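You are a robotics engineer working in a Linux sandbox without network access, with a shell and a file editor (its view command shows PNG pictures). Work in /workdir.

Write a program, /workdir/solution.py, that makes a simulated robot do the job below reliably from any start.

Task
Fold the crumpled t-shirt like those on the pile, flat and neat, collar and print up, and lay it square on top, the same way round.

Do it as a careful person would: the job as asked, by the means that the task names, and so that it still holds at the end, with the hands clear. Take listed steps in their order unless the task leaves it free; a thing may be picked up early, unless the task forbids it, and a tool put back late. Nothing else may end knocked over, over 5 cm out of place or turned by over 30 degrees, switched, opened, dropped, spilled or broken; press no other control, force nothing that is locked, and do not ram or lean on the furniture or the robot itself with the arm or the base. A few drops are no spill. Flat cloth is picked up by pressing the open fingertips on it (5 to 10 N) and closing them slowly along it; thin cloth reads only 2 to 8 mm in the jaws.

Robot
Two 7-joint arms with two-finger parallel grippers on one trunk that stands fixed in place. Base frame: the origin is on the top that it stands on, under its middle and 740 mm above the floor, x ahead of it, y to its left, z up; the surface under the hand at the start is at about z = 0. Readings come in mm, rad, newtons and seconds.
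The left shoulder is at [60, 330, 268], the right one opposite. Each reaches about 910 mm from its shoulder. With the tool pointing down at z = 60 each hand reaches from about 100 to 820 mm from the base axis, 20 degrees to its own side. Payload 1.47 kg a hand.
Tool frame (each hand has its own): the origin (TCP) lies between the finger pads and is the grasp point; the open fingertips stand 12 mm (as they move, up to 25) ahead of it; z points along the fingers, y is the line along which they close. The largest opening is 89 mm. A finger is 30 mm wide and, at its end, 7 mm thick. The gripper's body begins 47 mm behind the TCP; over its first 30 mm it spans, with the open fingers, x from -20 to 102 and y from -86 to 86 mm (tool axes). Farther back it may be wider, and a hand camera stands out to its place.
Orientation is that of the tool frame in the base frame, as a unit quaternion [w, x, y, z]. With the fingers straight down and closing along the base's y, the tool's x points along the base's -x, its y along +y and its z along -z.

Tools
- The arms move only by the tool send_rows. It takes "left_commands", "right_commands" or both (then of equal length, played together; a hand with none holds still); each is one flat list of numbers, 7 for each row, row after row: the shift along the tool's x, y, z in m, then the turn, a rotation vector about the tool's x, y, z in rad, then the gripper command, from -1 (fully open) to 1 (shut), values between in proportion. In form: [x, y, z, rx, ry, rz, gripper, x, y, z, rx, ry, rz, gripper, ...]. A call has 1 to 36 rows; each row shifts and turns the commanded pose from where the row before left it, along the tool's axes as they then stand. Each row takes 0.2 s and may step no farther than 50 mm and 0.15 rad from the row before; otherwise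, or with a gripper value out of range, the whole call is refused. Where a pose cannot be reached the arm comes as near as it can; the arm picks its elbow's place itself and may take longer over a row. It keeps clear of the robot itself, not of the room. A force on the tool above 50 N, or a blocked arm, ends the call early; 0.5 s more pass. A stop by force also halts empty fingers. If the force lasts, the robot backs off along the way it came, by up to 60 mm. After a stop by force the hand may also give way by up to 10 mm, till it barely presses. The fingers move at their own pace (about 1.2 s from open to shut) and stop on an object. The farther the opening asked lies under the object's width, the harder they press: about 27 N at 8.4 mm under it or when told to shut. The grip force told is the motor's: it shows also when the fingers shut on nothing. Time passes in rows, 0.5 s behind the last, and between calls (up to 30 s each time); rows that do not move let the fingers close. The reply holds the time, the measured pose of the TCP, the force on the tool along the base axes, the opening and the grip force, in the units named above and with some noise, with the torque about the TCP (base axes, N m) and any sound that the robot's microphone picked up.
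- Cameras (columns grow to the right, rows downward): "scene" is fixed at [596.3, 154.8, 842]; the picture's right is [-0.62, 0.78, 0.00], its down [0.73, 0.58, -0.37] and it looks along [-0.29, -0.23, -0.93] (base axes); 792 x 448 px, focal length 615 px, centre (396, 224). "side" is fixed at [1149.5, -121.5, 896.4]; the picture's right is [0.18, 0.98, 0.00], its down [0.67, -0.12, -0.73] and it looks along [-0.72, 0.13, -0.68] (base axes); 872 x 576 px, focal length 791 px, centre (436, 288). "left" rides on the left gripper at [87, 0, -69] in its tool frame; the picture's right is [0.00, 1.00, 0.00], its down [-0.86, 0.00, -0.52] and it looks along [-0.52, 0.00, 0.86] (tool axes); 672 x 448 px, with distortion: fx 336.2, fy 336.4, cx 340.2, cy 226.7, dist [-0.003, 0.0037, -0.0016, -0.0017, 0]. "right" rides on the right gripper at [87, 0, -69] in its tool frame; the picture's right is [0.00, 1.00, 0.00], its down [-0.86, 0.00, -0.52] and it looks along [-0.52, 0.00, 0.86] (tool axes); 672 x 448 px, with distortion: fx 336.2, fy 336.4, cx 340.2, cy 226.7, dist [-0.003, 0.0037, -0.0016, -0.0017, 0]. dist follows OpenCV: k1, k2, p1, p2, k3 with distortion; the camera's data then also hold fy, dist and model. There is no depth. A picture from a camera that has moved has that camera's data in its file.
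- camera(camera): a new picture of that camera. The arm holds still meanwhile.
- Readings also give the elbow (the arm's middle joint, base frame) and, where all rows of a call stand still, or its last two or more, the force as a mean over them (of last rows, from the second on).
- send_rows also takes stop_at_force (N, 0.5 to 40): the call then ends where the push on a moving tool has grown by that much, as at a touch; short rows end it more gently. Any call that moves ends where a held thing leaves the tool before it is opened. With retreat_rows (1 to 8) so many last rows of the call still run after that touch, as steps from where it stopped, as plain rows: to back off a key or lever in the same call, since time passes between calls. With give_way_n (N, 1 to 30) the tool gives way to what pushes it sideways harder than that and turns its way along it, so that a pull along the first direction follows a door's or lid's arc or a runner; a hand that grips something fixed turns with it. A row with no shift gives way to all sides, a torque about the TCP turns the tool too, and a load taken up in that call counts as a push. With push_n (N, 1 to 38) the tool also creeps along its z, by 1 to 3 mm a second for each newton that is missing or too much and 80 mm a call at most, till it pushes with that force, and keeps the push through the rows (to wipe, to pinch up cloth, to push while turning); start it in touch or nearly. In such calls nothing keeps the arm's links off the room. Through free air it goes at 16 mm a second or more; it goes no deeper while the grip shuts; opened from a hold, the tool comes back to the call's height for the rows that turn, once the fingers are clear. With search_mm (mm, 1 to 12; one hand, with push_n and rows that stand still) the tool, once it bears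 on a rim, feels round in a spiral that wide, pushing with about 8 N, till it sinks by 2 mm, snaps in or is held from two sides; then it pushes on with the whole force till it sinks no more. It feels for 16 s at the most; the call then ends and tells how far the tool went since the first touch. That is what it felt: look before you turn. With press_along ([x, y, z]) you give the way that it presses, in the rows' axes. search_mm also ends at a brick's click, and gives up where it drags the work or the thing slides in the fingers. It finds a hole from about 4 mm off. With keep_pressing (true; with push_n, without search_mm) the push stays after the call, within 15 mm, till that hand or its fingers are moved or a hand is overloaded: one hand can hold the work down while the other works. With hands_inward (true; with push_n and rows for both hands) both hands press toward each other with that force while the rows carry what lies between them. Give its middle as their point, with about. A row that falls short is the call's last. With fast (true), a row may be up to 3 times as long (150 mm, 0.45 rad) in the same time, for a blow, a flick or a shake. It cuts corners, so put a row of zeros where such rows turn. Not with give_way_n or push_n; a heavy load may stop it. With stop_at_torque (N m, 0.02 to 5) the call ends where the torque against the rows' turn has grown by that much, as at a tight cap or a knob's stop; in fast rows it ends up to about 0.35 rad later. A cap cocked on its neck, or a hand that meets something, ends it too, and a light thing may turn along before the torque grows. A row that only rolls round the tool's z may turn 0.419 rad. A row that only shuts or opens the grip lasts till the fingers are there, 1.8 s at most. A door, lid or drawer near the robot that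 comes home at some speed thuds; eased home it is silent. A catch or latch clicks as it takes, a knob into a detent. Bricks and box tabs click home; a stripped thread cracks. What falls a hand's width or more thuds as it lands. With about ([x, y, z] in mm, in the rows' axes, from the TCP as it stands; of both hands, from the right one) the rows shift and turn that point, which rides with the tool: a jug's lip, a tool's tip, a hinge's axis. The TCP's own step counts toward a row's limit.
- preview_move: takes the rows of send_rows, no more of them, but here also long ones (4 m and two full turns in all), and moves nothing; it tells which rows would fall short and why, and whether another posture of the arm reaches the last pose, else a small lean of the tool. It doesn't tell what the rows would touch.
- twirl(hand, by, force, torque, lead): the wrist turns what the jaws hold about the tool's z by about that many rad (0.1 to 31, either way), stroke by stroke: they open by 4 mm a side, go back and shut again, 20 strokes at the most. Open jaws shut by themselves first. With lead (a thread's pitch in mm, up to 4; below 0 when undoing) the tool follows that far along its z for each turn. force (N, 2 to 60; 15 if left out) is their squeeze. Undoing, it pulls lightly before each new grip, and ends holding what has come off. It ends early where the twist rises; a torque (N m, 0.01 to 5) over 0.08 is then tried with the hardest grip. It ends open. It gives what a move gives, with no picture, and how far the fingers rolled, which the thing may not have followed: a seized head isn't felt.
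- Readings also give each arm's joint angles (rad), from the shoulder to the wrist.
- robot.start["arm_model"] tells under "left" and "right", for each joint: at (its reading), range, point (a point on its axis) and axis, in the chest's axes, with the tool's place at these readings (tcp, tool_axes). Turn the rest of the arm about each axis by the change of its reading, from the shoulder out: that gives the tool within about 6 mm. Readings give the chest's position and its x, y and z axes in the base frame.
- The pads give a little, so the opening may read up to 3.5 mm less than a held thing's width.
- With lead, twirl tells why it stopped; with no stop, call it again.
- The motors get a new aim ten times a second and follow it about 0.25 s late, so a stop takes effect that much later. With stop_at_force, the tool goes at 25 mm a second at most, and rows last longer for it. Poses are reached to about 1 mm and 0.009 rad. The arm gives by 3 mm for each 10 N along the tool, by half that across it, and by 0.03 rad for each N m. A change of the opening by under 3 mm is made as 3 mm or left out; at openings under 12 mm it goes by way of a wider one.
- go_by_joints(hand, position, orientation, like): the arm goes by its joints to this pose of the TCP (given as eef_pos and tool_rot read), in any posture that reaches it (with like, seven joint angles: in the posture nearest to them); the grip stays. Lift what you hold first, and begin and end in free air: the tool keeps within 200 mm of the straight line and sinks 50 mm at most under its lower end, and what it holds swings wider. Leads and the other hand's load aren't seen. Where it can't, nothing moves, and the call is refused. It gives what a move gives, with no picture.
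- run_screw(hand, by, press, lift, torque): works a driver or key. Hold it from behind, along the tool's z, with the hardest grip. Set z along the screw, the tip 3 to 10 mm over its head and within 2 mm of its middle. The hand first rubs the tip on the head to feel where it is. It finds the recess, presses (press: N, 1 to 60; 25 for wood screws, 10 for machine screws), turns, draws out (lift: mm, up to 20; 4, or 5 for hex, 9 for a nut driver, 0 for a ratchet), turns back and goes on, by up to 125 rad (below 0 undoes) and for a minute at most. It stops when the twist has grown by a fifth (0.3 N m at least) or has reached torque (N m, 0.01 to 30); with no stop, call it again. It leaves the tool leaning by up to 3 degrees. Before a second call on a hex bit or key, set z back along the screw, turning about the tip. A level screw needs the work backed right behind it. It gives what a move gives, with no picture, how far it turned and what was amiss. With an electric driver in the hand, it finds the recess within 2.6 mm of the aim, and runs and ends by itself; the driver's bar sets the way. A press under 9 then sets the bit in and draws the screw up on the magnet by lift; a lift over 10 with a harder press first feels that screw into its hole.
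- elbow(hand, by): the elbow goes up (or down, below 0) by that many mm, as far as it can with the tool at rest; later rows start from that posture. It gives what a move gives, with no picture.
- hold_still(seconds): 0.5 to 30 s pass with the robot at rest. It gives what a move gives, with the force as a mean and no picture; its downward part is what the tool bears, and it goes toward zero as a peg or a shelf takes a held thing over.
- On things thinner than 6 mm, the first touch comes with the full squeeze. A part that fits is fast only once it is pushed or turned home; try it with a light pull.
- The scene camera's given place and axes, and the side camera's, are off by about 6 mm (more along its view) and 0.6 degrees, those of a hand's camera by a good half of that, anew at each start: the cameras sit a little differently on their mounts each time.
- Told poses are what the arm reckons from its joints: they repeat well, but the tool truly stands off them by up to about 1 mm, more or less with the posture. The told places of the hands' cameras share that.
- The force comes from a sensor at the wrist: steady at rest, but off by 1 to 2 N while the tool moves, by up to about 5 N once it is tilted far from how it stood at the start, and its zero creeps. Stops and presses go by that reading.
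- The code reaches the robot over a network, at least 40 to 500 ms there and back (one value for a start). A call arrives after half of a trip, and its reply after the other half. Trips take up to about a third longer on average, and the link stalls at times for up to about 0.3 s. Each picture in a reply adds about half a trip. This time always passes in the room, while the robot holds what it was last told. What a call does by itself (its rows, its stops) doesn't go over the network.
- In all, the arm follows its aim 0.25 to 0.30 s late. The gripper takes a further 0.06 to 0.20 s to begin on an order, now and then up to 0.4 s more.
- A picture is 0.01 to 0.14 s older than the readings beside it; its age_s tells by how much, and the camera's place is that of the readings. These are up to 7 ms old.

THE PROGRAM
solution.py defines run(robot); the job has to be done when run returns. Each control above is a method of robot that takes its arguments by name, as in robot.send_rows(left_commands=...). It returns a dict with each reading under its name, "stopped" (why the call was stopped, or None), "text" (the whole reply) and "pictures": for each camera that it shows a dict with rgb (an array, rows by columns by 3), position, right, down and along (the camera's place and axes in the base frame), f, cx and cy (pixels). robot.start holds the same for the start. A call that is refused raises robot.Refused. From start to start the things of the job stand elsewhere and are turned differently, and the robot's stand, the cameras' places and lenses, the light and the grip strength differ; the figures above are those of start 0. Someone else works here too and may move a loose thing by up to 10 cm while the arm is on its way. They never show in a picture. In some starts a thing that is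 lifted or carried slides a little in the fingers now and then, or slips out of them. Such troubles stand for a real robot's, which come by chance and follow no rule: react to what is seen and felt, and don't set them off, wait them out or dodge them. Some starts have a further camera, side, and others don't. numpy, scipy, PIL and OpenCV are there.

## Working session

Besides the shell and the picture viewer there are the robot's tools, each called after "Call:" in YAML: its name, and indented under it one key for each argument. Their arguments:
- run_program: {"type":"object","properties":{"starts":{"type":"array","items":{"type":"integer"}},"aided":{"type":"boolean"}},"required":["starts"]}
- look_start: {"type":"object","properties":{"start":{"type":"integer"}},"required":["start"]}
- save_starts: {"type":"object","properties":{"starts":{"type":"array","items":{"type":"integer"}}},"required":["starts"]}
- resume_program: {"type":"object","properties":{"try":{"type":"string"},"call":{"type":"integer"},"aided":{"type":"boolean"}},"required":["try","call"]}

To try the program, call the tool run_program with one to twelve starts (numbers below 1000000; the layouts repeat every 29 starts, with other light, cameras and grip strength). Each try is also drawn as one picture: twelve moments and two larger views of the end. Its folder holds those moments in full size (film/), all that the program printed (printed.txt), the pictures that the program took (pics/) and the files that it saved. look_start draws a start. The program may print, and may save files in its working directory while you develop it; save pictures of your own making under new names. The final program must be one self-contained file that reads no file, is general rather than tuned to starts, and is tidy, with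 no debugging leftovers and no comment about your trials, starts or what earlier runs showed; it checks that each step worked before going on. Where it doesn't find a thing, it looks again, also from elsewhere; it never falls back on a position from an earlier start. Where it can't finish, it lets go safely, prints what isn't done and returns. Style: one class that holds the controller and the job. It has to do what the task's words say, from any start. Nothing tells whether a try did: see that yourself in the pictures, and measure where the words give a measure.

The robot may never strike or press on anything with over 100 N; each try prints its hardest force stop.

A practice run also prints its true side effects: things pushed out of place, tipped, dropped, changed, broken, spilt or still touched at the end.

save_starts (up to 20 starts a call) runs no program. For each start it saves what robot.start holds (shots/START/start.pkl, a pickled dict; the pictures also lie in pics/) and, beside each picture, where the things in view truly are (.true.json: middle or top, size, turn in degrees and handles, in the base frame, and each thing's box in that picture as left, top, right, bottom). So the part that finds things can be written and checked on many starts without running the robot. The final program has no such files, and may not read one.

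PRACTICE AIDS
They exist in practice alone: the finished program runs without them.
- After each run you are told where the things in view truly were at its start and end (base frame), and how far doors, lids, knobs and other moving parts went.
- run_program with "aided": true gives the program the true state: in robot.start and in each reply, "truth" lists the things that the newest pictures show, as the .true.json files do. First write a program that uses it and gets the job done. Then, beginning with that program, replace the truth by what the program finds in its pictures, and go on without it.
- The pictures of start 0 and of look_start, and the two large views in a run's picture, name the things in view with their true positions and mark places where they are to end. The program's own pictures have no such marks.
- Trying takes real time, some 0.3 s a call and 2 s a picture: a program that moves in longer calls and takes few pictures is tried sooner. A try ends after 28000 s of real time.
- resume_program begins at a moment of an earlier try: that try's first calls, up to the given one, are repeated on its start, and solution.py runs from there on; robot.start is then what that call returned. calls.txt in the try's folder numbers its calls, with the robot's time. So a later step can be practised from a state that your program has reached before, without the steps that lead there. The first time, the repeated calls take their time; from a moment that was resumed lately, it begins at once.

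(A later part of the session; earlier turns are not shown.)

Call:
run_program:
  starts: [49,48,30,36,47,43,56,40,35,51,13,55]
  aided: true

```text
start 49: the program ran to its end; ended at 351 s after 156 calls; force stops 0; side effects: wj pile was pushed out of place; picture: runs/022_start49/film.png
truly, at the start (base frame, mm): blue work t-shirt middle [248.0, -7.0, 37.0], its own corners (two of the hem, then the upper outer ends) [[326.0, -79.0, 2.0], [220.0, -26.0, 2.0], [183.0, -139.0, 1.0], [320.0, -27.0, 1.0]], the middle of its top edge [110.0, 47.0, 2.0], 14% lying open; folded blue t-shirt middle [418.0, 270.0, 29.0], turned 51.0 degrees; folded blue t-shirt middle [416.0, 274.0, 9.0], turned 48.0 degrees
truly, at the end (base frame, mm): blue work t-shirt middle [486.0, 302.0, 53.0], its own corners (two of the hem, then the upper outer ends) [[345.0, 345.0, 42.0], [400.0, 367.0, 41.0], [438.0, 290.0, 40.0], [449.0, 372.0, 64.0]], the middle of its top edge [337.0, 418.0, 41.0], 30% lying open
variant {}
The print lies 0 mm along and 2 mm across from the pile's, turned by -1 degrees; the cloth reaches 34 mm past the pile's edges.
Starting over: the shirt doesn't lie square on the pile
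Starting over: a pinch stays empty
Traceback (most recent call last):
  File "solution.py", line 1290, in run
    MAIN(x)
    ~~~~^^^
  File "solution.py", line 1301, in <lambda>
    MAIN = lambda x: x.work()
                     ~~~~~~^^
  File "solution.py", line 1123, in work
    step()
    ~~~~^^
  File "solution.py", line 900, in open_out
    holder = self.take_first()
  File "solution.py", line 885, in take_first
    holder, bunched = kept or self.take_lobe(), self.stacked or kept and self.shirt
                              ~~~~~~~~~~~~~~^^
  File "solution.py", line 1260, in method
    result = getattr(ShirtFolder, name)(self, *a, **k)
  File "solution.py", line 760, in take_lobe
    return self.take_back()
           ~~~~~~~~~~~~~~^^
  File "solution.py", line 1260, in method
    result = getattr(ShirtFolder, name)(self, *a, **k)
  File "solution.py", line 785, in take_back
    self.pinch({"right": world(frame, SHOULDER - 30 + 90j)}, azimuth(-frame[1]), opening=60, thickness=50)
    ~~~~~~~~~~^^^^^^^^^^^^^^^^^^^^^^^^^^^^^^^^^^^^^^^^^^^^^^^^^^^^^^^^^^^^^^^^^^^^^^^^^^^^^^^^^^^^^^^^^^^^
  File "solution.py", line 1214, in pinch
    result = super().pinch(places, *a, **k)
  File "solution.py", line 417, in pinch
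    self.travel({h: [state + stance(shift, thickness + self.depth(state[None], wide)[0] + rise, 0)
    ~~~~~~~~~~~^^^^^^^^^^^^^^^^^^^^^^^^^^^^^^^^^^^^^^^^^^^^^^^^^^^^^^^^^^^^^^^^^^^^^^^^^^^^^^^^^^^
  File "solution.py", line 306, in travel
    self.move(ways, **options)
    ~~~~~~~~~^^^^^^^^^^^^^^^^^
  File "solution.py", line 1224, in move
    super().move(paths, *a, **k)
    ~~~~~~~~~~~~^^^^^^^^^^^^^^^^
  File "solution.py", line 256, in move
    reply = self.call("send_rows", **{h + "_commands": self.rows(h, t) for h, t in part.items()}, **options)
  File "solution.py", line 1163, in call
    if self.now["clock"] > P.get("limit", 1e9): raise TimeoutError("dev limit")
                                                ^^^^^^^^^^^^^^^^^^^^^^^^^^^^^^^
TimeoutError: dev limit

clock 351.2 stage take_back

start 48: the program ran to its end; ended at 271 s after 119 calls; force stops 0; side effects: none; picture: runs/022_start48/film.png
truly, at the start (base frame, mm): blue work t-shirt middle [268.0, -35.0, 37.0], its own corners (two of the hem, then the upper outer ends) [[371.0, -64.0, 2.0], [252.0, -65.0, 2.0], [269.0, -182.0, 1.0], [341.0, -21.0, 1.0]], the middle of its top edge [120.0, -50.0, 2.0], 15% lying open; folded blue t-shirt middle [452.0, 274.0, 29.0], turned 47.0 degrees; folded blue t-shirt middle [453.0, 282.0, 9.0], turned 45.0 degrees
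truly, at the end (base frame, mm): blue work t-shirt middle [464.0, 263.0, 52.0], its own corners (two of the hem, then the upper outer ends) [[332.0, 330.0, 41.0], [379.0, 355.0, 41.0], [400.0, 254.0, 44.0], [439.0, 331.0, 49.0]], the middle of its top edge [314.0, 374.0, 41.0], 28% lying open
variant {}
The print lies 13 mm along and 4 mm across from the pile's, turned by 0 degrees; the cloth reaches 10 mm past the pile's edges.
clock 271.3 stage return_pile

start 30: the program ran to its end; ended at 351 s after 136 calls; force stops 0; side effects: wj pile was pushed out of place; wj tee is still touched; picture: runs/022_start30/film.png
truly, at the start (base frame, mm): blue work t-shirt middle [224.0, 40.0, 37.0], its own corners (two of the hem, then the upper outer ends) [[330.0, 25.0, 2.0], [212.0, 8.0, 2.0], [245.0, -105.0, 1.0], [294.0, 64.0, 1.0]], the middle of its top edge [79.0, 6.0, 2.0], 14% lying open; folded blue t-shirt middle [478.0, 400.0, 29.0], turned 37.0 degrees; folded blue t-shirt middle [483.0, 410.0, 9.0], turned 35.0 degrees
truly, at the end (base frame, mm): blue work t-shirt middle [418.0, 69.0, 33.0], its own corners (two of the hem, then the upper outer ends) [[341.0, 272.0, 2.0], [528.0, 269.0, 57.0], [401.0, -4.0, 56.0], [303.0, -123.0, 4.0]], the middle of its top edge [512.0, 52.0, 19.0], 27% lying open; folded blue t-shirt middle [584.0, 489.0, 29.0], turned 39.0 degrees; folded blue t-shirt middle [585.0, 497.0, 9.0], turned 37.0 degrees
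variant {}
Starting over: the hands don't hold the hem
Traceback (most recent call last):
  File "solution.py", line 1290, in run
    MAIN(x)
    ~~~~^^^
  File "solution.py", line 1301, in <lambda>
    MAIN = lambda x: x.work()
                     ~~~~~~^^
  File "solution.py", line 1123, in work
    step()
    ~~~~^^
  File "solution.py", line 904, in open_out
    before, span = span, self.spread()
                         ~~~~~~~~~~~^^
  File "solution.py", line 821, in spread
    self.travel({h: [self.state(h) + stance(0j, max(70 - self.tip(h)[2], 0), 0), self.upright(h, self.middle + side, 560)]
    ~~~~~~~~~~~^^^^^^^^^^^^^^^^^^^^^^^^^^^^^^^^^^^^^^^^^^^^^^^^^^^^^^^^^^^^^^^^^^^^^^^^^^^^^^^^^^^^^^^^^^^^^^^^^^^^^^^^^^^
  File "solution.py", line 306, in travel
    self.move(ways, **options)
    ~~~~~~~~~^^^^^^^^^^^^^^^^^
  File "solution.py", line 1224, in move
    super().move(paths, *a, **k)
    ~~~~~~~~~~~~^^^^^^^^^^^^^^^^
  File "solution.py", line 256, in move
    reply = self.call("send_rows", **{h + "_commands": self.rows(h, t) for h, t in part.items()}, **options)
  File "solution.py", line 1163, in call
    if self.now["clock"] > P.get("limit", 1e9): raise TimeoutError("dev limit")
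                                                ^^^^^^^^^^^^^^^^^^^^^^^^^^^^^^^
TimeoutError: dev limit

clock 351.2 stage take_below

start 36: the program ran to its end; ended at 352 s after 119 calls; force stops 0; side effects: wj tee is still touched; picture: runs/022_start36/film.png
truly, at the start (base frame, mm): blue work t-shirt middle [309.0, 87.0, 37.0], its own corners (two of the hem, then the upper outer ends) [[385.0, 13.0, 2.0], [281.0, 69.0, 2.0], [240.0, -42.0, 1.0], [380.0, 66.0, 1.0]], the middle of its top edge [172.0, 145.0, 2.0], 14% lying open; folded blue t-shirt middle [573.0, 356.0, 29.0], turned 49.0 degrees; folded blue t-shirt middle [573.0, 362.0, 9.0], turned 46.0 degrees
truly, at the end (base frame, mm): blue work t-shirt middle [481.0, 247.0, 573.0], its own corners (two of the hem, then the upper outer ends) [[554.0, 228.0, 714.0], [508.0, 286.0, 574.0], [548.0, 255.0, 389.0], [417.0, 269.0, 421.0]], the middle of its top edge [553.0, 222.0, 421.0], 9% lying open
variant {}
Starting over: the hem doesn't come to hang straight
Traceback (most recent call last):
  File "solution.py", line 1290, in run
    MAIN(x)
    ~~~~^^^
  File "solution.py", line 1301, in <lambda>
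    MAIN = lambda x: x.work()
                     ~~~~~~^^
  File "solution.py", line 1123, in work
    step()
    ~~~~^^
  File "solution.py", line 901, in open_out
    self.take_lowest(holder)
    ~~~~~~~~~~~~~~~~^^^^^^^^
  File "solution.py", line 1260, in method
    result = getattr(ShirtFolder, name)(self, *a, **k)
  File "solution.py", line 808, in take_lowest
    self.move({holder: way[1:]}, slack=60)
    ~~~~~~~~~^^^^^^^^^^^^^^^^^^^^^^^^^^^^^
  File "solution.py", line 1224, in move
    super().move(paths, *a, **k)
    ~~~~~~~~~~~~^^^^^^^^^^^^^^^^
  File "solution.py", line 256, in move
    reply = self.call("send_rows", **{h + "_commands": self.rows(h, t) for h, t in part.items()}, **options)
  File "solution.py", line 1163, in call
    if self.now["clock"] > P.get("limit", 1e9): raise TimeoutError("dev limit")
                                                ^^^^^^^^^^^^^^^^^^^^^^^^^^^^^^^
TimeoutError: dev limit

clock 352.2 stage take_lowest

start 47: the program ran to its end; ended at 351 s after 113 calls; force stops 0; side effects: wj tee is still touched; picture: runs/022_start47/film.png
truly, at the start (base frame, mm): blue work t-shirt middle [178.0, -164.0, 37.0], its own corners (two of the hem, then the upper outer ends) [[207.0, -267.0, 2.0], [144.0, -166.0, 2.0], [54.0, -242.0, 1.0], [229.0, -219.0, 1.0]], the middle of its top edge [89.0, -46.0, 2.0], 14% lying open; folded blue t-shirt middle [638.0, -212.0, 29.0], turned 9.0 degrees; folded blue t-shirt middle [636.0, -207.0, 9.0], turned 7.0 degrees
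truly, at the end (base frame, mm): blue work t-shirt middle [343.0, 82.0, 408.0], its own corners (two of the hem, then the upper outer ends) [[383.0, -18.0, 91.0], [314.0, 319.0, 114.0], [321.0, 322.0, 524.0], [296.0, -70.0, 493.0]], the middle of its top edge [328.0, -14.0, 470.0], 12% lying open
variant {}
Starting over: the shirt doesn't come to lie with its print up
Traceback (most recent call last):
  File "solution.py", line 1290, in run
    MAIN(x)
    ~~~~^^^
  File "solution.py", line 1301, in <lambda>
    MAIN = lambda x: x.work()
                     ~~~~~~^^
  File "solution.py", line 1123, in work
    step()
    ~~~~^^
  File "solution.py", line 907, in open_out
    if self.take_below(free, span):
       ~~~~~~~~~~~~~~~^^^^^^^^^^^^
  File "solution.py", line 1260, in method
    result = getattr(ShirtFolder, name)(self, *a, **k)
  File "solution.py", line 865, in take_below
    self.drape(frame, holds, -1, path, span - 12)
    ~~~~~~~~~~^^^^^^^^^^^^^^^^^^^^^^^^^^^^^^^^^^^
  File "solution.py", line 721, in drape
    self.carry([(here + (ways[0][0] - here) * 0.25, facing + (angle - facing) * 0.25, span, path[0][1], 0j), ways[0]], rest=2, slack=60)
    ~~~~~~~~~~^^^^^^^^^^^^^^^^^^^^^^^^^^^^^^^^^^^^^^^^^^^^^^^^^^^^^^^^^^^^^^^^^^^^^^^^^^^^^^^^^^^^^^^^^^^^^^^^^^^^^^^^^^^^^^^^^^^^^^^^^^
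  File "solution.py", line 1239, in carry
    super().carry(ways, **k)
    ~~~~~~~~~~~~~^^^^^^^^^^^
  File "solution.py", line 375, in carry
    self.move(paths, **options)
    ~~~~~~~~~^^^^^^^^^^^^^^^^^^
  File "solution.py", line 1224, in move
    super().move(paths, *a, **k)
    ~~~~~~~~~~~~^^^^^^^^^^^^^^^^
  File "solution.py", line 256, in move
    reply = self.call("send_rows", **{h + "_commands": self.rows(h, t) for h, t in part.items()}, **options)
  File "solution.py", line 1163, in call
    if self.now["clock"] > P.get("limit", 1e9): raise TimeoutError("dev limit")
                                                ^^^^^^^^^^^^^^^^^^^^^^^^^^^^^^^
TimeoutError: dev limit

clock 350.9 stage take_below

start 43: the program ran to its end; ended at 273 s after 115 calls; force stops 0; side effects: none; picture: runs/022_start43/film.png
truly, at the start (base frame, mm): blue work t-shirt middle [474.0, -108.0, 37.0], its own corners (two of the hem, then the upper outer ends) [[559.0, -172.0, 2.0], [448.0, -130.0, 2.0], [423.0, -245.0, 1.0], [547.0, -121.0, 1.0]], the middle of its top edge [331.0, -68.0, 2.0], 14% lying open
truly, at the end (base frame, mm): blue work t-shirt middle [680.0, 300.0, 53.0], its own corners (two of the hem, then the upper outer ends) [[553.0, 375.0, 41.0], [605.0, 403.0, 40.0], [615.0, 302.0, 40.0], [662.0, 371.0, 53.0]], the middle of its top edge [551.0, 434.0, 41.0], 29% lying open
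variant {}
The print lies 10 mm along and -1 mm across from the pile's, turned by -1 degrees; the cloth reaches 22 mm past the pile's edges.
clock 273.2 stage return_pile

start 56: the program ran to its end; ended at 304 s after 115 calls; force stops 0; side effects: none; picture: runs/022_start56/film.png
truly, at the start (base frame, mm): blue work t-shirt middle [550.0, 91.0, 37.0], its own corners (two of the hem, then the upper outer ends) [[626.0, 16.0, 2.0], [522.0, 72.0, 2.0], [481.0, -39.0, 1.0], [621.0, 69.0, 1.0]], the middle of its top edge [413.0, 149.0, 2.0], 14% lying open
truly, at the end (base frame, mm): blue work t-shirt middle [748.0, 374.0, 53.0], its own corners (two of the hem, then the upper outer ends) [[608.0, 407.0, 41.0], [639.0, 458.0, 41.0], [690.0, 332.0, 40.0], [711.0, 433.0, 48.0]], the middle of its top edge [586.0, 459.0, 41.0], 28% lying open
variant {}
The print lies 2 mm along and -5 mm across from the pile's, turned by -3 degrees; the cloth reaches 22 mm past the pile's edges.
clock 304.1 stage return_pile

start 40: the program ran to its end; ended at 351 s after 131 calls; force stops 0; side effects: wj pile was pushed out of place; picture: runs/022_start40/film.png
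truly, at the start (base frame, mm): blue work t-shirt middle [490.0, 159.0, 37.0], its own corners (two of the hem, then the upper outer ends) [[579.0, 100.0, 2.0], [466.0, 135.0, 2.0], [448.0, 19.0, 1.0], [564.0, 151.0, 1.0]], the middle of its top edge [345.0, 189.0, 2.0], 14% lying open
truly, at the end (base frame, mm): blue work t-shirt middle [566.0, 220.0, 53.0], its own corners (two of the hem, then the upper outer ends) [[417.0, 238.0, 44.0], [488.0, 284.0, 53.0], [528.0, 193.0, 46.0], [505.0, 284.0, 54.0]], the middle of its top edge [421.0, 344.0, 41.0], 29% lying open; folded blue t-shirt middle [536.0, 234.0, 29.0], turned 56.0 degrees; folded blue t-shirt middle [530.0, 233.0, 9.0], turned 54.0 degrees
variant {}
The print lies -2 mm along and -12 mm across from the pile's, turned by -7 degrees; the cloth reaches 43 mm past the pile's edges.
Starting over: the shirt doesn't lie square on the pile
Traceback (most recent call last):
  File "solution.py", line 1260, in method
    result = getattr(ShirtFolder, name)(self, *a, **k)
  File "solution.py", line 785, in take_back
    self.pinch({"right": world(frame, SHOULDER - 30 + 90j)}, azimuth(-frame[1]), opening=60, thickness=50)
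    ~~~~~~~~~~^^^^^^^^^^^^^^^^^^^^^^^^^^^^^^^^^^^^^^^^^^^^^^^^^^^^^^^^^^^^^^^^^^^^^^^^^^^^^^^^^^^^^^^^^^^^
  File "solution.py", line 1214, in pinch
    result = super().pinch(places, *a, **k)
  File "solution.py", line 432, in pinch
    raise RuntimeError("a pinch stays empty")
RuntimeError: a pinch stays empty

During handling of the above exception, another exception occurred:

Traceback (most recent call last):
  File "solution.py", line 1290, in run
    MAIN(x)
    ~~~~^^^
  File "solution.py", line 1301, in <lambda>
    MAIN = lambda x: x.work()
                     ~~~~~~^^
  File "solution.py", line 1123, in work
    step()
    ~~~~^^
  File "solution.py", line 900, in open_out
    holder = self.take_first()
  File "solution.py", line 885, in take_first
    holder, bunched = kept or self.take_lobe(), self.stacked or kept and self.shirt
                              ~~~~~~~~~~~~~~^^
  File "solution.py", line 1260, in method
    result = getattr(ShirtFolder, name)(self, *a, **k)
  File "solution.py", line 760, in take_lobe
    return self.take_back()
           ~~~~~~~~~~~~~~^^
  File "solution.py", line 1262, in method
    self.log("FAILED", e if isinstance(e, RuntimeError) else traceback.format_exc()); self.snap("failed")
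                                                                                      ~~~~~~~~~^^^^^^^^^^
  File "solution.py", line 1181, in snap
    try: self.call("camera", camera="side"); self.log("SIDE", self.stage, tag)
         ~~~~~~~~~^^^^^^^^^^^^^^^^^^^^^^^^^
  File "solution.py", line 1163, in call
    if self.now["clock"] > P.get("limit", 1e9): raise TimeoutError("dev limit")
                                                ^^^^^^^^^^^^^^^^^^^^^^^^^^^^^^^
TimeoutError: dev limit

clock 351.1 stage take_back

start 35: the program ran to its end; ended at 294 s after 109 calls; force stops 0; side effects: none; picture: runs/022_start35/film.png
truly, at the start (base frame, mm): blue work t-shirt middle [401.0, 161.0, 37.0], its own corners (two of the hem, then the upper outer ends) [[498.0, 116.0, 2.0], [381.0, 134.0, 2.0], [380.0, 16.0, 1.0], [475.0, 164.0, 1.0]], the middle of its top edge [253.0, 169.0, 2.0], 14% lying open; folded blue t-shirt middle [622.0, 315.0, 29.0], turned 41.0 degrees; folded blue t-shirt middle [628.0, 328.0, 9.0], turned 39.0 degrees
truly, at the end (base frame, mm): blue work t-shirt middle [642.0, 298.0, 52.0], its own corners (two of the hem, then the upper outer ends) [[534.0, 383.0, 46.0], [593.0, 432.0, 41.0], [585.0, 288.0, 40.0], [612.0, 378.0, 55.0]], the middle of its top edge [518.0, 439.0, 41.0], 29% lying open
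variant {}
The print lies -0 mm along and 1 mm across from the pile's, turned by -3 degrees; the cloth reaches 18 mm past the pile's edges.
clock 293.6 stage return_pile

start 51: the program ran to its end; ended at 352 s after 130 calls; force stops 0; side effects: none; picture: runs/022_start51/film.png
truly, at the start (base frame, mm): blue work t-shirt middle [431.0, 83.0, 37.0], its own corners (two of the hem, then the upper outer ends) [[530.0, 43.0, 2.0], [412.0, 55.0, 2.0], [418.0, -63.0, 1.0], [505.0, 90.0, 1.0]], the middle of its top edge [283.0, 84.0, 2.0], 14% lying open; folded blue t-shirt middle [656.0, 375.0, 29.0], turned 55.0 degrees
truly, at the end (base frame, mm): blue work t-shirt middle [321.0, -125.0, -9.0], its own corners (two of the hem, then the upper outer ends) [[414.0, 102.0, 2.0], [399.0, -248.0, -127.0], [328.0, -318.0, -169.0], [294.0, 131.0, 1.0]], the middle of its top edge [511.0, -82.0, 2.0], 42% lying open; folded blue t-shirt middle [656.0, 375.0, 29.0], turned 55.0 degrees
variant {}
Starting over: the shirt doesn't come to lie with its print up
Traceback (most recent call last):
  File "solution.py", line 1290, in run
    MAIN(x)
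    ~~~~^^^
  File "solution.py", line 1301, in <lambda>
    MAIN = lambda x: x.work()
                     ~~~~~~^^
  File "solution.py", line 1123, in work
    step()
    ~~~~^^
  File "solution.py", line 1260, in method
    result = getattr(ShirtFolder, name)(self, *a, **k)
  File "solution.py", line 1016, in draw_pile
    self.look(world(self.pile, PILE_MIDDLE), ["left"])
    ~~~~~~~~~^^^^^^^^^^^^^^^^^^^^^^^^^^^^^^^^^^^^^^^^^
  File "solution.py", line 502, in look
    self.view(hands)
    ~~~~~~~~~^^^^^^^
  File "solution.py", line 1185, in view
    super().view(hands)
    ~~~~~~~~~~~~^^^^^^^
  File "solution.py", line 484, in view
    self.views = [self.study(h, self.call("camera", camera=h)["pictures"][h]) for h in hands]
                                ~~~~~~~~~^^^^^^^^^^^^^^^^^^^^
  File "solution.py", line 1163, in call
    if self.now["clock"] > P.get("limit", 1e9): raise TimeoutError("dev limit")
                                                ^^^^^^^^^^^^^^^^^^^^^^^^^^^^^^^
TimeoutError: dev limit

clock 351.5 stage draw_pile

start 13: the program ran to its end; ended at 353 s after 134 calls; force stops 0; side effects: none; picture: runs/022_start13/film.png
truly, at the start (base frame, mm): blue work t-shirt middle [485.0, 84.0, 37.0], its own corners (two of the hem, then the upper outer ends) [[562.0, 159.0, 2.0], [503.0, 56.0, 2.0], [613.0, 13.0, 1.0], [509.0, 155.0, 1.0]], the middle of its top edge [424.0, -51.0, 2.0], 14% lying open; folded blue t-shirt middle [416.0, 470.0, 29.0], turned 78.0 degrees; folded blue t-shirt middle [414.0, 477.0, 9.0], turned 76.0 degrees
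truly, at the end (base frame, mm): blue work t-shirt middle [364.0, 3.0, 8.0], its own corners (two of the hem, then the upper outer ends) [[203.0, 224.0, 24.0], [163.0, -227.0, 6.0], [514.0, -285.0, 1.0], [503.0, 237.0, 1.0]], the middle of its top edge [647.0, 0.0, 2.0], 70% lying open; folded blue t-shirt middle [416.0, 470.0, 29.0], turned 78.0 degrees; folded blue t-shirt middle [414.0, 477.0, 9.0], turned 76.0 degrees; laundry basket middle [80.0, -550.0, 35.0], turned 174.0 degrees
variant {'left_first': 1}
Starting over: the shirt doesn't come to lie with its print up
Traceback (most recent call last):
  File "solution.py", line 1290, in run
    MAIN(x)
    ~~~~^^^
  File "solution.py", line 1301, in <lambda>
    MAIN = lambda x: x.work()
                     ~~~~~~^^
  File "solution.py", line 1123, in work
    step()
    ~~~~^^
  File "solution.py", line 1260, in method
    result = getattr(ShirtFolder, name)(self, *a, **k)
  File "solution.py", line 965, in halve
    self.pinch({h: world(frame, place) for h, place in ends.items()}, azimuth(frame[1]) + 90,
    ~~~~~~~~~~^^^^^^^^^^^^^^^^^^^^^^^^^^^^^^^^^^^^^^^^^^^^^^^^^^^^^^^^^^^^^^^^^^^^^^^^^^^^^^^
  File "solution.py", line 1214, in pinch
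    result = super().pinch(places, *a, **k)
  File "solution.py", line 421, in pinch
    self.fingers(todo, closing, push_n=force + attempt)
    ~~~~~~~~~~~~^^^^^^^^^^^^^^^^^^^^^^^^^^^^^^^^^^^^^^^
  File "solution.py", line 312, in fingers
    self.call("send_rows", **{h + "_commands": rows for h in hands}, **options)
    ~~~~~~~~~^^^^^^^^^^^^^^^^^^^^^^^^^^^^^^^^^^^^^^^^^^^^^^^^^^^^^^^^^^^^^^^^^^
  File "solution.py", line 1163, in call
    if self.now["clock"] > P.get("limit", 1e9): raise TimeoutError("dev limit")
                                                ^^^^^^^^^^^^^^^^^^^^^^^^^^^^^^^
TimeoutError: dev limit

clock 352.4 stage halve

start 55: the program ran to its end; ended at 336 s after 132 calls; force stops 0; side effects: none; picture: runs/022_start55/film.png
truly, at the start (base frame, mm): blue work t-shirt middle [550.0, -45.0, 37.0], its own corners (two of the hem, then the upper outer ends) [[650.0, -9.0, 2.0], [554.0, -79.0, 2.0], [637.0, -163.0, 1.0], [600.0, 9.0, 1.0]], the middle of its top edge [438.0, -143.0, 2.0], 14% lying open; folded blue t-shirt middle [406.0, 343.0, 29.0], turned 84.0 degrees; folded blue t-shirt middle [401.0, 357.0, 9.0], turned 82.0 degrees
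truly, at the end (base frame, mm): blue work t-shirt middle [426.0, 347.0, 52.0], its own corners (two of the hem, then the upper outer ends) [[272.0, 326.0, 41.0], [304.0, 389.0, 41.0], [394.0, 295.0, 40.0], [372.0, 387.0, 58.0]], the middle of its top edge [243.0, 361.0, 41.0], 27% lying open
variant {}
The print lies 1 mm along and 4 mm across from the pile's, turned by -1 degrees; the cloth reaches 7 mm past the pile's edges.
clock 336.2 stage return_pile
```

```bash
cd /workdir; python3 /tmp/h.py 022 | cut -c1-150
```

```text
runs/022_start13/log.txt
   [7] t=12 w=21 ===== take_lobe
   [11] t=21 pinch l 576,7 S2:37/H1:88
   [13] t=30 w=165 ===== take_lowest
   [17] t=43 pinch r 367,-44 S3:25/H0:38
   [21] t=62 w=721 ===== take_below
   [23] t=64   HANG l S2:37/N:342 w=3.2 r S3:17/H0:46 w=5.6 span 645 z 564 215 568 591 446
   [29] t=76 pinch r 492,-101 H1:34/N:168
   [33] t=96 w=1382 ===== take_below
   [35] t=99   HANG l S2:38/N:333 w=3.2 r H1:120/H0:378 w=2.3 span 465 z 200 465 570 1 245
   [41] t=111 pinch r 472,-41 S3:21/H0:250
   [45] t=133 w=1896 ===== take_below
   [47] t=135   HANG l S2:37/N:340 w=3.2 r S3:16/N:340 w=6.0 span 605 z 132 81 569 579 421
   [59] t=156 pinch r 359,-326 H0:44/S3:199 l 391,102 H1:44/N:276
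   [65] t=178   HANG l H1:29/H0:409 w=3.6 r H0:26/H1:406 w=3.6 span 408 z 701 683 198 201 89
   [68] t=182 PRINTS []
   [68] t=182 w=2532 FAILED the shirt doesn't come to lie with its print up
   [69] t=182 w=2541 ===== recover
   [72] t=189 w=2623 ===== take_lowest
   [76] t=202 pinch l 300,-44 S2:36/N:62
   [80] t=218 w=2998 ===== take_below
   [82] t=220   HANG l S2:32/N:337 w=3.6 r H0:30/H1:428 w=3.2 span 717 z 475 183 488 48 186
   [88] t=232 pinch l 388,-119 S3:38/H1:110
   [92] t=250 w=3395 ===== take_below
   [94] t=252   HANG l S3:35/N:341 w=4.0 r H0:28/H1:341 w=3.2 span 485 z 563 238 1 584 236
   [100] t=264 pinch r 474,62 S2:33/N:309
   [104] t=282 w=3735 ===== take_below
   [106] t=285   HANG l S3:35/N:353 w=4.0 r S2:29/N:345 w=4.4 span 641 z 83 81 570 586 439
   [118] t=306 pinch r 321,-236 H1:47/S2:263 l 407,192 H0:41/S3:174
   [124] t=331   HANG l H0:31/H1:444 w=3.6 r H1:30/H0:420 w=3.6 span 420 z 695 682 190 183 80
   [127] t=335 PRINTS [[(443, -2), '0.6deg']]
   [130] t=343 w=4207 ===== halve
runs/022_start30/log.txt
   [4] t=8 w=13 ===== take_lobe
   [8] t=14 pinch r 225,-83 S2:30/H1:92
   [10] t=22 w=131 ===== slide_pile
   [21] t=47 w=495 ===== take_lowest
   [25] t=58 pinch l 343,121 H0:39/S3:147
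   [29] t=75 w=927 ===== take_below
   [31] t=78   HANG l H0:32/H1:389 w=5.6 r S2:19/N:325 w=4.0 span 691 z 508 208 481 72 195
   [37] t=88 pinch l 319,376 H0:37/S3:101
   [41] t=104 w=1407 ===== take_below
   [43] t=107   HANG l H0:43/H1:358 w=6.8 r S2:18/N:325 w=4.0 span 676 z 493 228 483 88 198
   [55] t=124 pinch l 316,344 S3:50/H0:74 r 239,-93 N:44/S2:133
   [63] t=158 w=2320 FAILED the hands don't hold the hem
   [64] t=158 w=2322 ===== recover
   [67] t=162 w=2397 ===== take_lowest
   [71] t=173 pinch l 270,-21 H0:18/S3:100
   [75] t=190 w=2775 ===== take_below
   [77] t=192   HANG l H0:45/H1:281 w=3.6 r S2:152/N:170 w=4.8 span 585 z 531 350 423 212 451
   [83] t=202 pinch l 373,-3 S3:80/N:85
   [90] t=229 w=3328 ===== take_below
   [92] t=231   HANG l N:162/S3:200 w=4.0 r S2:157/N:168 w=4.8 span 272 z 99 91 424 389 482
   [98] t=241 pinch l 226,88 H1:33/S3:210
   [102] t=266 w=3677 ===== take_below
   [104] t=268   HANG l H0:227/H1:240 w=2.0 r S2:157/N:171 w=4.8 span 521 z 353 357 426 320 430
   [110] t=279 pinch l 335,199 H1:102/S3:126
   [114] t=300 w=4035 ===== take_below
   [116] t=302   HANG l H1:151/H0:281 w=2.8 r N:145/S2:153 w=4.8 span 535 z 309 446 424 178 456
   [122] t=312 pinch r 358,-2 S3:13/N:74
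   [126] t=326 w=4287 ===== take_below
   [128] t=328   HANG l H1:150/H0:290 w=2.8 r S2:78/N:171 w=7.6 span 383 z 287 433 505 150 438
   [134] t=338 pinch r 356,200 H0:86/H1:189
runs/022_start35/log.txt
   [4] t=8 w=15 ===== take_lobe
   [8] t=15 pinch r 375,49 S2:33/H1:85
   [10] t=24 w=128 ===== take_lowest
   [14] t=38 pinch l 441,-51 H0:38/S3:135
   [18] t=57 w=670 ===== take_below
   [20] t=60   HANG l H0:29/H1:384 w=6.0 r S2:46/N:328 w=4.0 span 680 z 484 212 479 59 190
   [26] t=73 pinch l 406,147 S3:30/H1:113
   [30] t=90 w=1237 ===== take_below
   [32] t=93   HANG l S3:23/N:346 w=3.6 r S2:45/N:347 w=4.0 span 623 z 79 126 571 575 425
   [44] t=114 pinch r 348,-161 H1:30/S2:120 l 287,256 H0:44/S3:237
   [51] t=150   HANG l H0:33/H1:404 w=3.2 r H1:28/H0:429 w=3.6 span 411 z 683 690 192 175 74
   [54] t=155 PRINTS [[(479, 112), '-16.0deg']]
   [57] t=163 w=2151 ===== halve
   [69] t=199 w=2589 ===== draw_pile
   [79] t=220 w=2630 ===== tuck
   [92] t=257 w=3101 ===== inspect
   [96] t=266 w=3116 ===== return_pile
   [96] t=266 w=3116 ===== slide_pile
runs/022_start36/log.txt
   [4] t=8 w=15 ===== take_lobe
   [8] t=18 pinch r 246,-9 S2:34/H1:86
   [10] t=26 w=144 ===== slide_pile
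   [21] t=54 w=535 ===== take_lowest
   [25] t=67 pinch l 430,55 H0:34/S3:165
   [29] t=87 w=1044 ===== take_below
   [31] t=90   HANG l H0:39/H1:416 w=5.9 r S2:36/N:329 w=4.3 span 700 z 500 193 492 64 191
   [37] t=103 pinch l 370,206 S3:28/H1:106
   [44] t=134 w=1808 ===== take_below
   [46] t=136   HANG l H0:213/H1:343 w=2.3 r S2:36/N:324 w=4.3 span 538 z 373 264 582 170 287
   [52] t=149 pinch r 334,216 S3:60/H1:153
   [56] t=170 w=2362 ===== take_below
   [58] t=173   HANG l H0:214/S3:307 w=2.3 r S3:68/N:235 w=3.6 span 306 z 372 229 85 536 342
   [64] t=186 pinch r 280,112 S2:67/S3:155
   [68] t=204 w=2811 ===== take_below
   [70] t=206   HANG l H0:210/H1:340 w=2.3 r H1:193/H0:320 w=4.3 span 414 z 417 420 210 224 164
   [76] t=220 pinch l 355,8 S2:76/N:109
   [80] t=242 w=3364 ===== take_below
   [82] t=244   HANG l S2:79/N:104 w=5.9 r H1:175/H0:282 w=4.3 span 390 z 375 544 518 278 472
   [88] t=258 pinch l 414,190 S3:39/S2:41
   [92] t=275 w=3760 ===== take_below
   [94] t=278   HANG l S3:31/S2:39 w=4.0 r H1:178/H0:281 w=4.3 span 434 z 357 527 576 565 312
   [100] t=291 pinch r 423,79 H1:102/H0:115
   [104] t=309 w=4132 ===== take_below
   [106] t=311   HANG l S3:30/S2:45 w=3.6 r H1:89/H0:189 w=3.2 span 370 z 417 547 579 565 325
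   [112] t=325 pinch r 358,24 H0:73/H1:131
   [114] t=335 w=4317 ===== recover
   [118] t=346 w=4408 ===== take_lowest
runs/022_start40/log.txt
   [4] t=8 w=15 ===== take_lobe
   [8] t=16 pinch r 441,51 S2:33/H1:88
   [10] t=24 w=127 ===== take_lowest
   [14] t=38 pinch l 420,33 H0:35/S3:157
   [18] t=56 w=625 ===== take_below
   [20] t=59   HANG l H0:29/H1:394 w=4.4 r S2:24/N:319 w=4.4 span 702 z 499 212 480 58 198
   [26] t=71 pinch l 392,196 S3:34/H1:106
   [30] t=93 w=1274 ===== take_below
   [32] t=95   HANG l S3:31/N:368 w=4.0 r S2:24/N:336 w=4.4 span 642 z 71 127 570 574 433
   [44] t=117 pinch r 341,-158 H1:24/S2:139 l 278,268 H0:45/S3:275
   [51] t=150   HANG l H0:45/H1:400 w=2.9 r H1:26/H0:421 w=4.0 span 402 z 672 687 188 165 65
   [54] t=155 PRINTS [[(410, 130), '-11.4deg']]
   [57] t=164 w=2195 ===== halve
   [69] t=199 w=2628 ===== draw_pile
   [86] t=240 w=2698 ===== tuck
   [99] t=284 w=3279 ===== inspect
   [102] t=292 w=3290 FAILED the shirt doesn't lie square on the pile
   [103] t=292 w=3292 ===== recover
   [109] t=301 w=3307 ===== take_lobe
   [118] t=313 w=3330 ===== take_back
   [122] t=322 pinch r 390,256 H0:55/N:102
   [131] t=351 w=3420 FAILED a pinch stays empty
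       self.log("FAILED", e if isinstance(e, RuntimeError) else traceback.format_exc()); self.snap("failed")
runs/022_start43/log.txt
   [4] t=7 w=13 ===== take_lobe
   [8] t=13 pinch r 417,-210 S2:36/H1:86
   [10] t=22 w=119 ===== take_lowest
   [14] t=34 pinch l 446,-80 H0:38/S3:107
   [18] t=53 w=651 ===== take_below
   [20] t=56   HANG l H0:33/H1:405 w=4.7 r S2:37/N:320 w=3.9 span 690 z 486 202 469 54 194
   [26] t=68 pinch l 370,9 S3:34/H1:107
   [30] t=88 w=1269 ===== take_below
   [32] t=90   HANG l S3:28/N:349 w=4.7 r S2:38/N:332 w=3.9 span 609 z 85 123 562 582 423
   [44] t=110 pinch r 395,-265 H1:21/S2:159 l 323,163 H0:44/S3:285
   [50] t=130   HANG l H0:24/H1:418 w=3.5 r H1:33/H0:402 w=4.7 span 415 z 700 692 188 174 70
   [53] t=134 PRINTS [[(465, -14), '-2.3deg']]
   [56] t=141 w=1945 ===== halve
   [68] t=170 w=2330 ===== draw_pile
   [85] t=205 w=2384 ===== tuck
   [98] t=240 w=2885 ===== inspect
   [102] t=250 w=2898 ===== return_pile
   [102] t=250 w=2898 ===== slide_pile
runs/022_start47/log.txt
   [4] t=8 w=14 ===== take_lobe
   [8] t=18 pinch r 258,-256 S3:47/H0:52
   [10] t=33 w=242 ===== take_lowest
   [14] t=48 pinch l 252,-163 S2:20/H1:53
   [18] t=65 w=821 ===== take_below
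   [20] t=68   HANG l S2:22/H1:51 w=6.5 r S3:107/N:375 w=3.6 span 537 z 221 529 568 557 371
   [26] t=81 pinch l 436,37 H0:47/N:86
   [30] t=101 w=1487 ===== take_below
   [32] t=104   HANG l S3:218/N:222 w=2.4 r S3:108/N:335 w=3.6 span 323 z 158 119 262 563 366
   [38] t=117 pinch l 316,157 H1:70/S2:171
   [42] t=141 w=1995 ===== take_below
   [44] t=145   HANG l H1:43/H0:252 w=2.9 r S3:107/N:374 w=4.0 span 615 z 439 555 112 532 215
   [56] t=167 pinch l 440,203 S2:39/H1:173 r 120,-97 S3:131/N:142
   [62] t=198   HANG l S2:23/N:366 w=3.6 r S3:64/N:136 w=5.2 span 454 z 237 195 690 673 603
   [65] t=203 PRINTS []
   [65] t=203 w=2862 FAILED the shirt doesn't come to lie with its print up
   [66] t=203 w=2875 ===== recover
   [69] t=211 w=2946 ===== take_lowest
   [73] t=224 pinch l 237,-85 H1:35/S2:120
   [77] t=243 w=3329 ===== take_below
   [79] t=246   HANG l H1:24/H0:406 w=4.0 r S3:132/N:138 w=4.8 span 634 z 230 566 221 463 446
   [85] t=259 pinch l 305,70 S2:20/H0:131
   [89] t=275 w=3684 ===== take_below
   [91] t=278   HANG l S2:16/N:320 w=7.6 r S3:132/N:139 w=4.8 span 413 z 29 163 568 468 486
   [97] t=291 pinch l 204,-83 H0:31/S3:293
   [101] t=314 w=4068 ===== take_below
   [103] t=317   HANG l H0:26/H1:391 w=4.3 r S3:120/N:141 w=4.8 span 489 z 552 187 107 460 439
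   [109] t=330 pinch l 316,-161 S2:41/S3:184
   [113] t=351 w=4334 ===== take_below
runs/022_start48/log.txt
   [4] t=7 w=13 ===== take_lobe
   [8] t=13 pinch r 256,-152 S2:33/H1:87
   [10] t=23 w=147 ===== slide_pile
   [21] t=48 w=508 ===== take_lowest
   [25] t=59 pinch l 369,7 H0:35/S3:116
   [29] t=76 w=973 ===== take_below
   [31] t=79   HANG l H0:35/H1:416 w=4.5 r S2:22/N:315 w=4.0 span 697 z 494 202 480 64 199
   [37] t=89 pinch l 406,123 S3:36/H1:98
   [41] t=104 w=1459 ===== take_below
   [43] t=106   HANG l S3:28/N:340 w=3.5 r S2:22/N:331 w=4.0 span 603 z 88 143 570 579 428
   [55] t=127 pinch r 380,-172 H1:39/S2:105 l 294,244 H0:47/S3:246
   [61] t=149   HANG l H0:32/H1:404 w=3.2 r H1:34/H0:391 w=4.0 span 401 z 697 688 199 175 70
   [64] t=153 PRINTS [[(444, 71), '-17.5deg']]
   [67] t=160 w=2174 ===== halve
   [79] t=192 w=2568 ===== draw_pile
   [89] t=211 w=2608 ===== tuck
   [102] t=244 w=3156 ===== inspect
   [106] t=254 w=3168 ===== return_pile
   [106] t=254 w=3168 ===== slide_pile
runs/022_start49/log.txt
   [4] t=7 w=15 ===== take_lobe
   [8] t=14 pinch r 189,-106 S2:34/H1:86
   [10] t=22 w=123 ===== slide_pile
   [21] t=47 w=462 ===== take_lowest
   [25] t=58 pinch l 391,31 H0:36/S3:144
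   [29] t=75 w=911 ===== take_below
   [31] t=78   HANG l H0:42/H1:397 w=6.1 r S2:38/N:320 w=3.7 span 697 z 484 216 476 65 194
   [37] t=88 pinch l 391,186 S3:24/H1:120
   [41] t=104 w=1451 ===== take_below
   [43] t=106   HANG l S3:18/N:333 w=3.7 r S2:39/N:340 w=3.7 span 606 z 86 131 567 580 428
   [55] t=125 pinch r 350,-147 H1:38/S2:126 l 277,279 H0:50/S3:259
   [62] t=155   HANG l H0:36/H1:413 w=2.0 r H1:30/H0:429 w=4.1 span 417 z 661 667 194 171 64
   [65] t=159 PRINTS [[(452, 123), '-13.6deg']]
   [68] t=167 w=2297 ===== halve
   [80] t=200 w=2755 ===== draw_pile
   [90] t=223 w=2809 ===== tuck
   [103] t=257 w=3303 ===== inspect
   [106] t=267 w=3314 FAILED the shirt doesn't lie square on the pile
   [107] t=267 w=3316 ===== recover
   [113] t=274 w=3330 ===== take_lobe
   [122] t=284 w=3349 ===== take_back
   [126] t=290 pinch r 310,313 H0:63/H1:113
   [135] t=319 w=3437 FAILED a pinch stays empty
   [137] t=319 w=3440 ===== recover
   [143] t=334 w=3529 ===== take_lobe
   [152] t=344 w=3548 ===== take_back
   [156] t=351 pinch r 310,314 H0:63/H1:112
runs/022_start51/log.txt
   [4] t=8 w=13 ===== take_lobe
   [8] t=14 pinch r 408,-31 S2:34/H1:86
   [10] t=23 w=124 ===== take_lowest
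   [14] t=36 pinch l 454,-9 H0:37/S3:165
   [18] t=59 w=760 ===== take_below
   [20] t=62   HANG l H0:23/H1:392 w=6.8 r S2:37/N:321 w=4.3 span 676 z 491 200 479 71 198
   [32] t=81 pinch l 386,181 S3:36/H1:112 r 300,-270 N:101/S2:139
   [39] t=111   HANG l S3:29/N:373 w=3.6 r N:132/S2:176 w=4.3 span 464 z 192 123 526 690 626
   [42] t=115 PRINTS []
   [42] t=115 w=1619 FAILED the shirt doesn't come to lie with its print up
   [43] t=115 w=1628 ===== recover
   [46] t=122 w=1696 ===== take_lowest
   [50] t=134 pinch l 332,-23 H0:36/S3:121
   [54] t=156 w=2196 ===== take_below
   [56] t=158   HANG l H0:39/H1:409 w=3.6 r N:128/S2:141 w=4.9 span 646 z 577 234 556 286 543
   [62] t=169 pinch l 412,10 S3:65/H1:155
   [66] t=184 w=2748 ===== take_below
   [68] t=186   HANG l S3:45/N:298 w=7.6 r N:133/S2:164 w=4.3 span 393 z 101 24 413 558 501
   [74] t=198 pinch l 233,-35 H1:28/S2:258
   [78] t=216 w=3176 ===== take_below
   [80] t=219   HANG l H1:35/H0:416 w=3.2 r N:136/S2:163 w=4.0 span 512 z 159 551 427 102 446
   [86] t=230 pinch l 322,-128 S3:15/S2:151
   [90] t=253 w=3634 ===== take_below
   [92] t=256   HANG l S3:18/N:367 w=4.0 r S2:90/N:130 w=3.6 span 450 z 68 57 537 573 487
   [104] t=275 pinch r 255,-112 H1:24/N:202 l 269,260 H0:46/S3:175
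   [111] t=304   HANG l H0:35/H1:353 w=3.2 r H1:41/H0:361 w=2.9 span 353 z 668 667 195 194 83
   [114] t=308 PRINTS [[(414, 106), '-10.8deg']]
   [117] t=315 w=4194 ===== halve
   [129] t=348 w=4444 ===== draw_pile
runs/022_start55/log.txt
   [4] t=8 w=14 ===== take_lobe
   [8] t=16 pinch r 608,-145 S2:34/H1:85
   [10] t=24 w=125 ===== take_lowest
   [14] t=39 pinch l 477,-124 S3:37/H0:40
   [18] t=56 w=693 ===== take_below
   [20] t=59   HANG l S3:27/H0:36 w=5.2 r S2:30/N:323 w=4.0 span 625 z 547 487 576 567 523
   [26] t=71 pinch l 541,-26 H1:130/N:131
   [30] t=88 w=1317 ===== take_below
   [32] t=91   HANG l H1:109/N:182 w=3.2 r S2:32/N:268 w=4.0 span 383 z 173 473 572 338 476
   [38] t=104 pinch l 468,-15 N:125/H1:152
   [42] t=124 w=1891 ===== take_below
   [44] t=127   HANG l S2:259/H1:311 w=3.6 r S2:33/N:327 w=4.0 span 270 z 118 267 571 41 265
   [50] t=138 pinch l 247,-91 S3:33/H0:120
   [54] t=156 w=2397 ===== take_below
   [56] t=160   HANG l S3:33/N:299 w=4.0 r S2:35/N:326 w=4.0 span 565 z 84 105 575 581 445
   [68] t=180 pinch r 587,-257 H1:29/S2:172 l 274,30 H0:44/N:254
   [74] t=200   HANG l H0:39/H1:421 w=4.0 r H1:27/H0:403 w=4.0 span 418 z 659 676 215 195 96
   [77] t=205 PRINTS [[(429, -123), '11.7deg']]
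   [80] t=213 w=3107 ===== halve
   [92] t=245 w=3391 ===== draw_pile
   [102] t=266 w=3421 ===== tuck
   [115] t=305 w=3834 ===== inspect
   [119] t=313 w=3848 ===== return_pile
   [119] t=313 w=3848 ===== slide_pile
runs/022_start56/log.txt
   [4] t=7 w=12 ===== take_lobe
   [8] t=14 pinch r 478,-4 S2:35/H1:88
   [10] t=25 w=174 ===== take_lowest
   [14] t=37 pinch l 426,41 H0:37/S3:138
   [18] t=55 w=660 ===== take_below
   [20] t=58   HANG l H0:35/H1:411 w=3.5 r S2:21/N:334 w=4.8 span 708 z 507 201 480 39 182
   [26] t=69 pinch l 447,111 S3:33/H1:114
   [30] t=85 w=1230 ===== take_below
   [32] t=87   HANG l S3:30/N:355 w=3.5 r S2:20/N:337 w=4.5 span 631 z 76 107 568 574 432
   [44] t=108 pinch r 344,-204 H1:35/S2:177 l 332,226 H0:44/S3:302
   [50] t=135   HANG l H0:33/H1:433 w=3.8 r H1:34/H0:432 w=1.9 span 425 z 699 662 165 181 68
   [53] t=139 PRINTS [[(454, 14), '1.2deg']]
   [56] t=147 w=2050 ===== halve
   [68] t=183 w=2577 ===== draw_pile
   [85] t=225 w=2658 ===== tuck
   [98] t=269 w=3272 ===== inspect
   [102] t=276 w=3285 ===== return_pile
   [102] t=276 w=3285 ===== slide_pile
```

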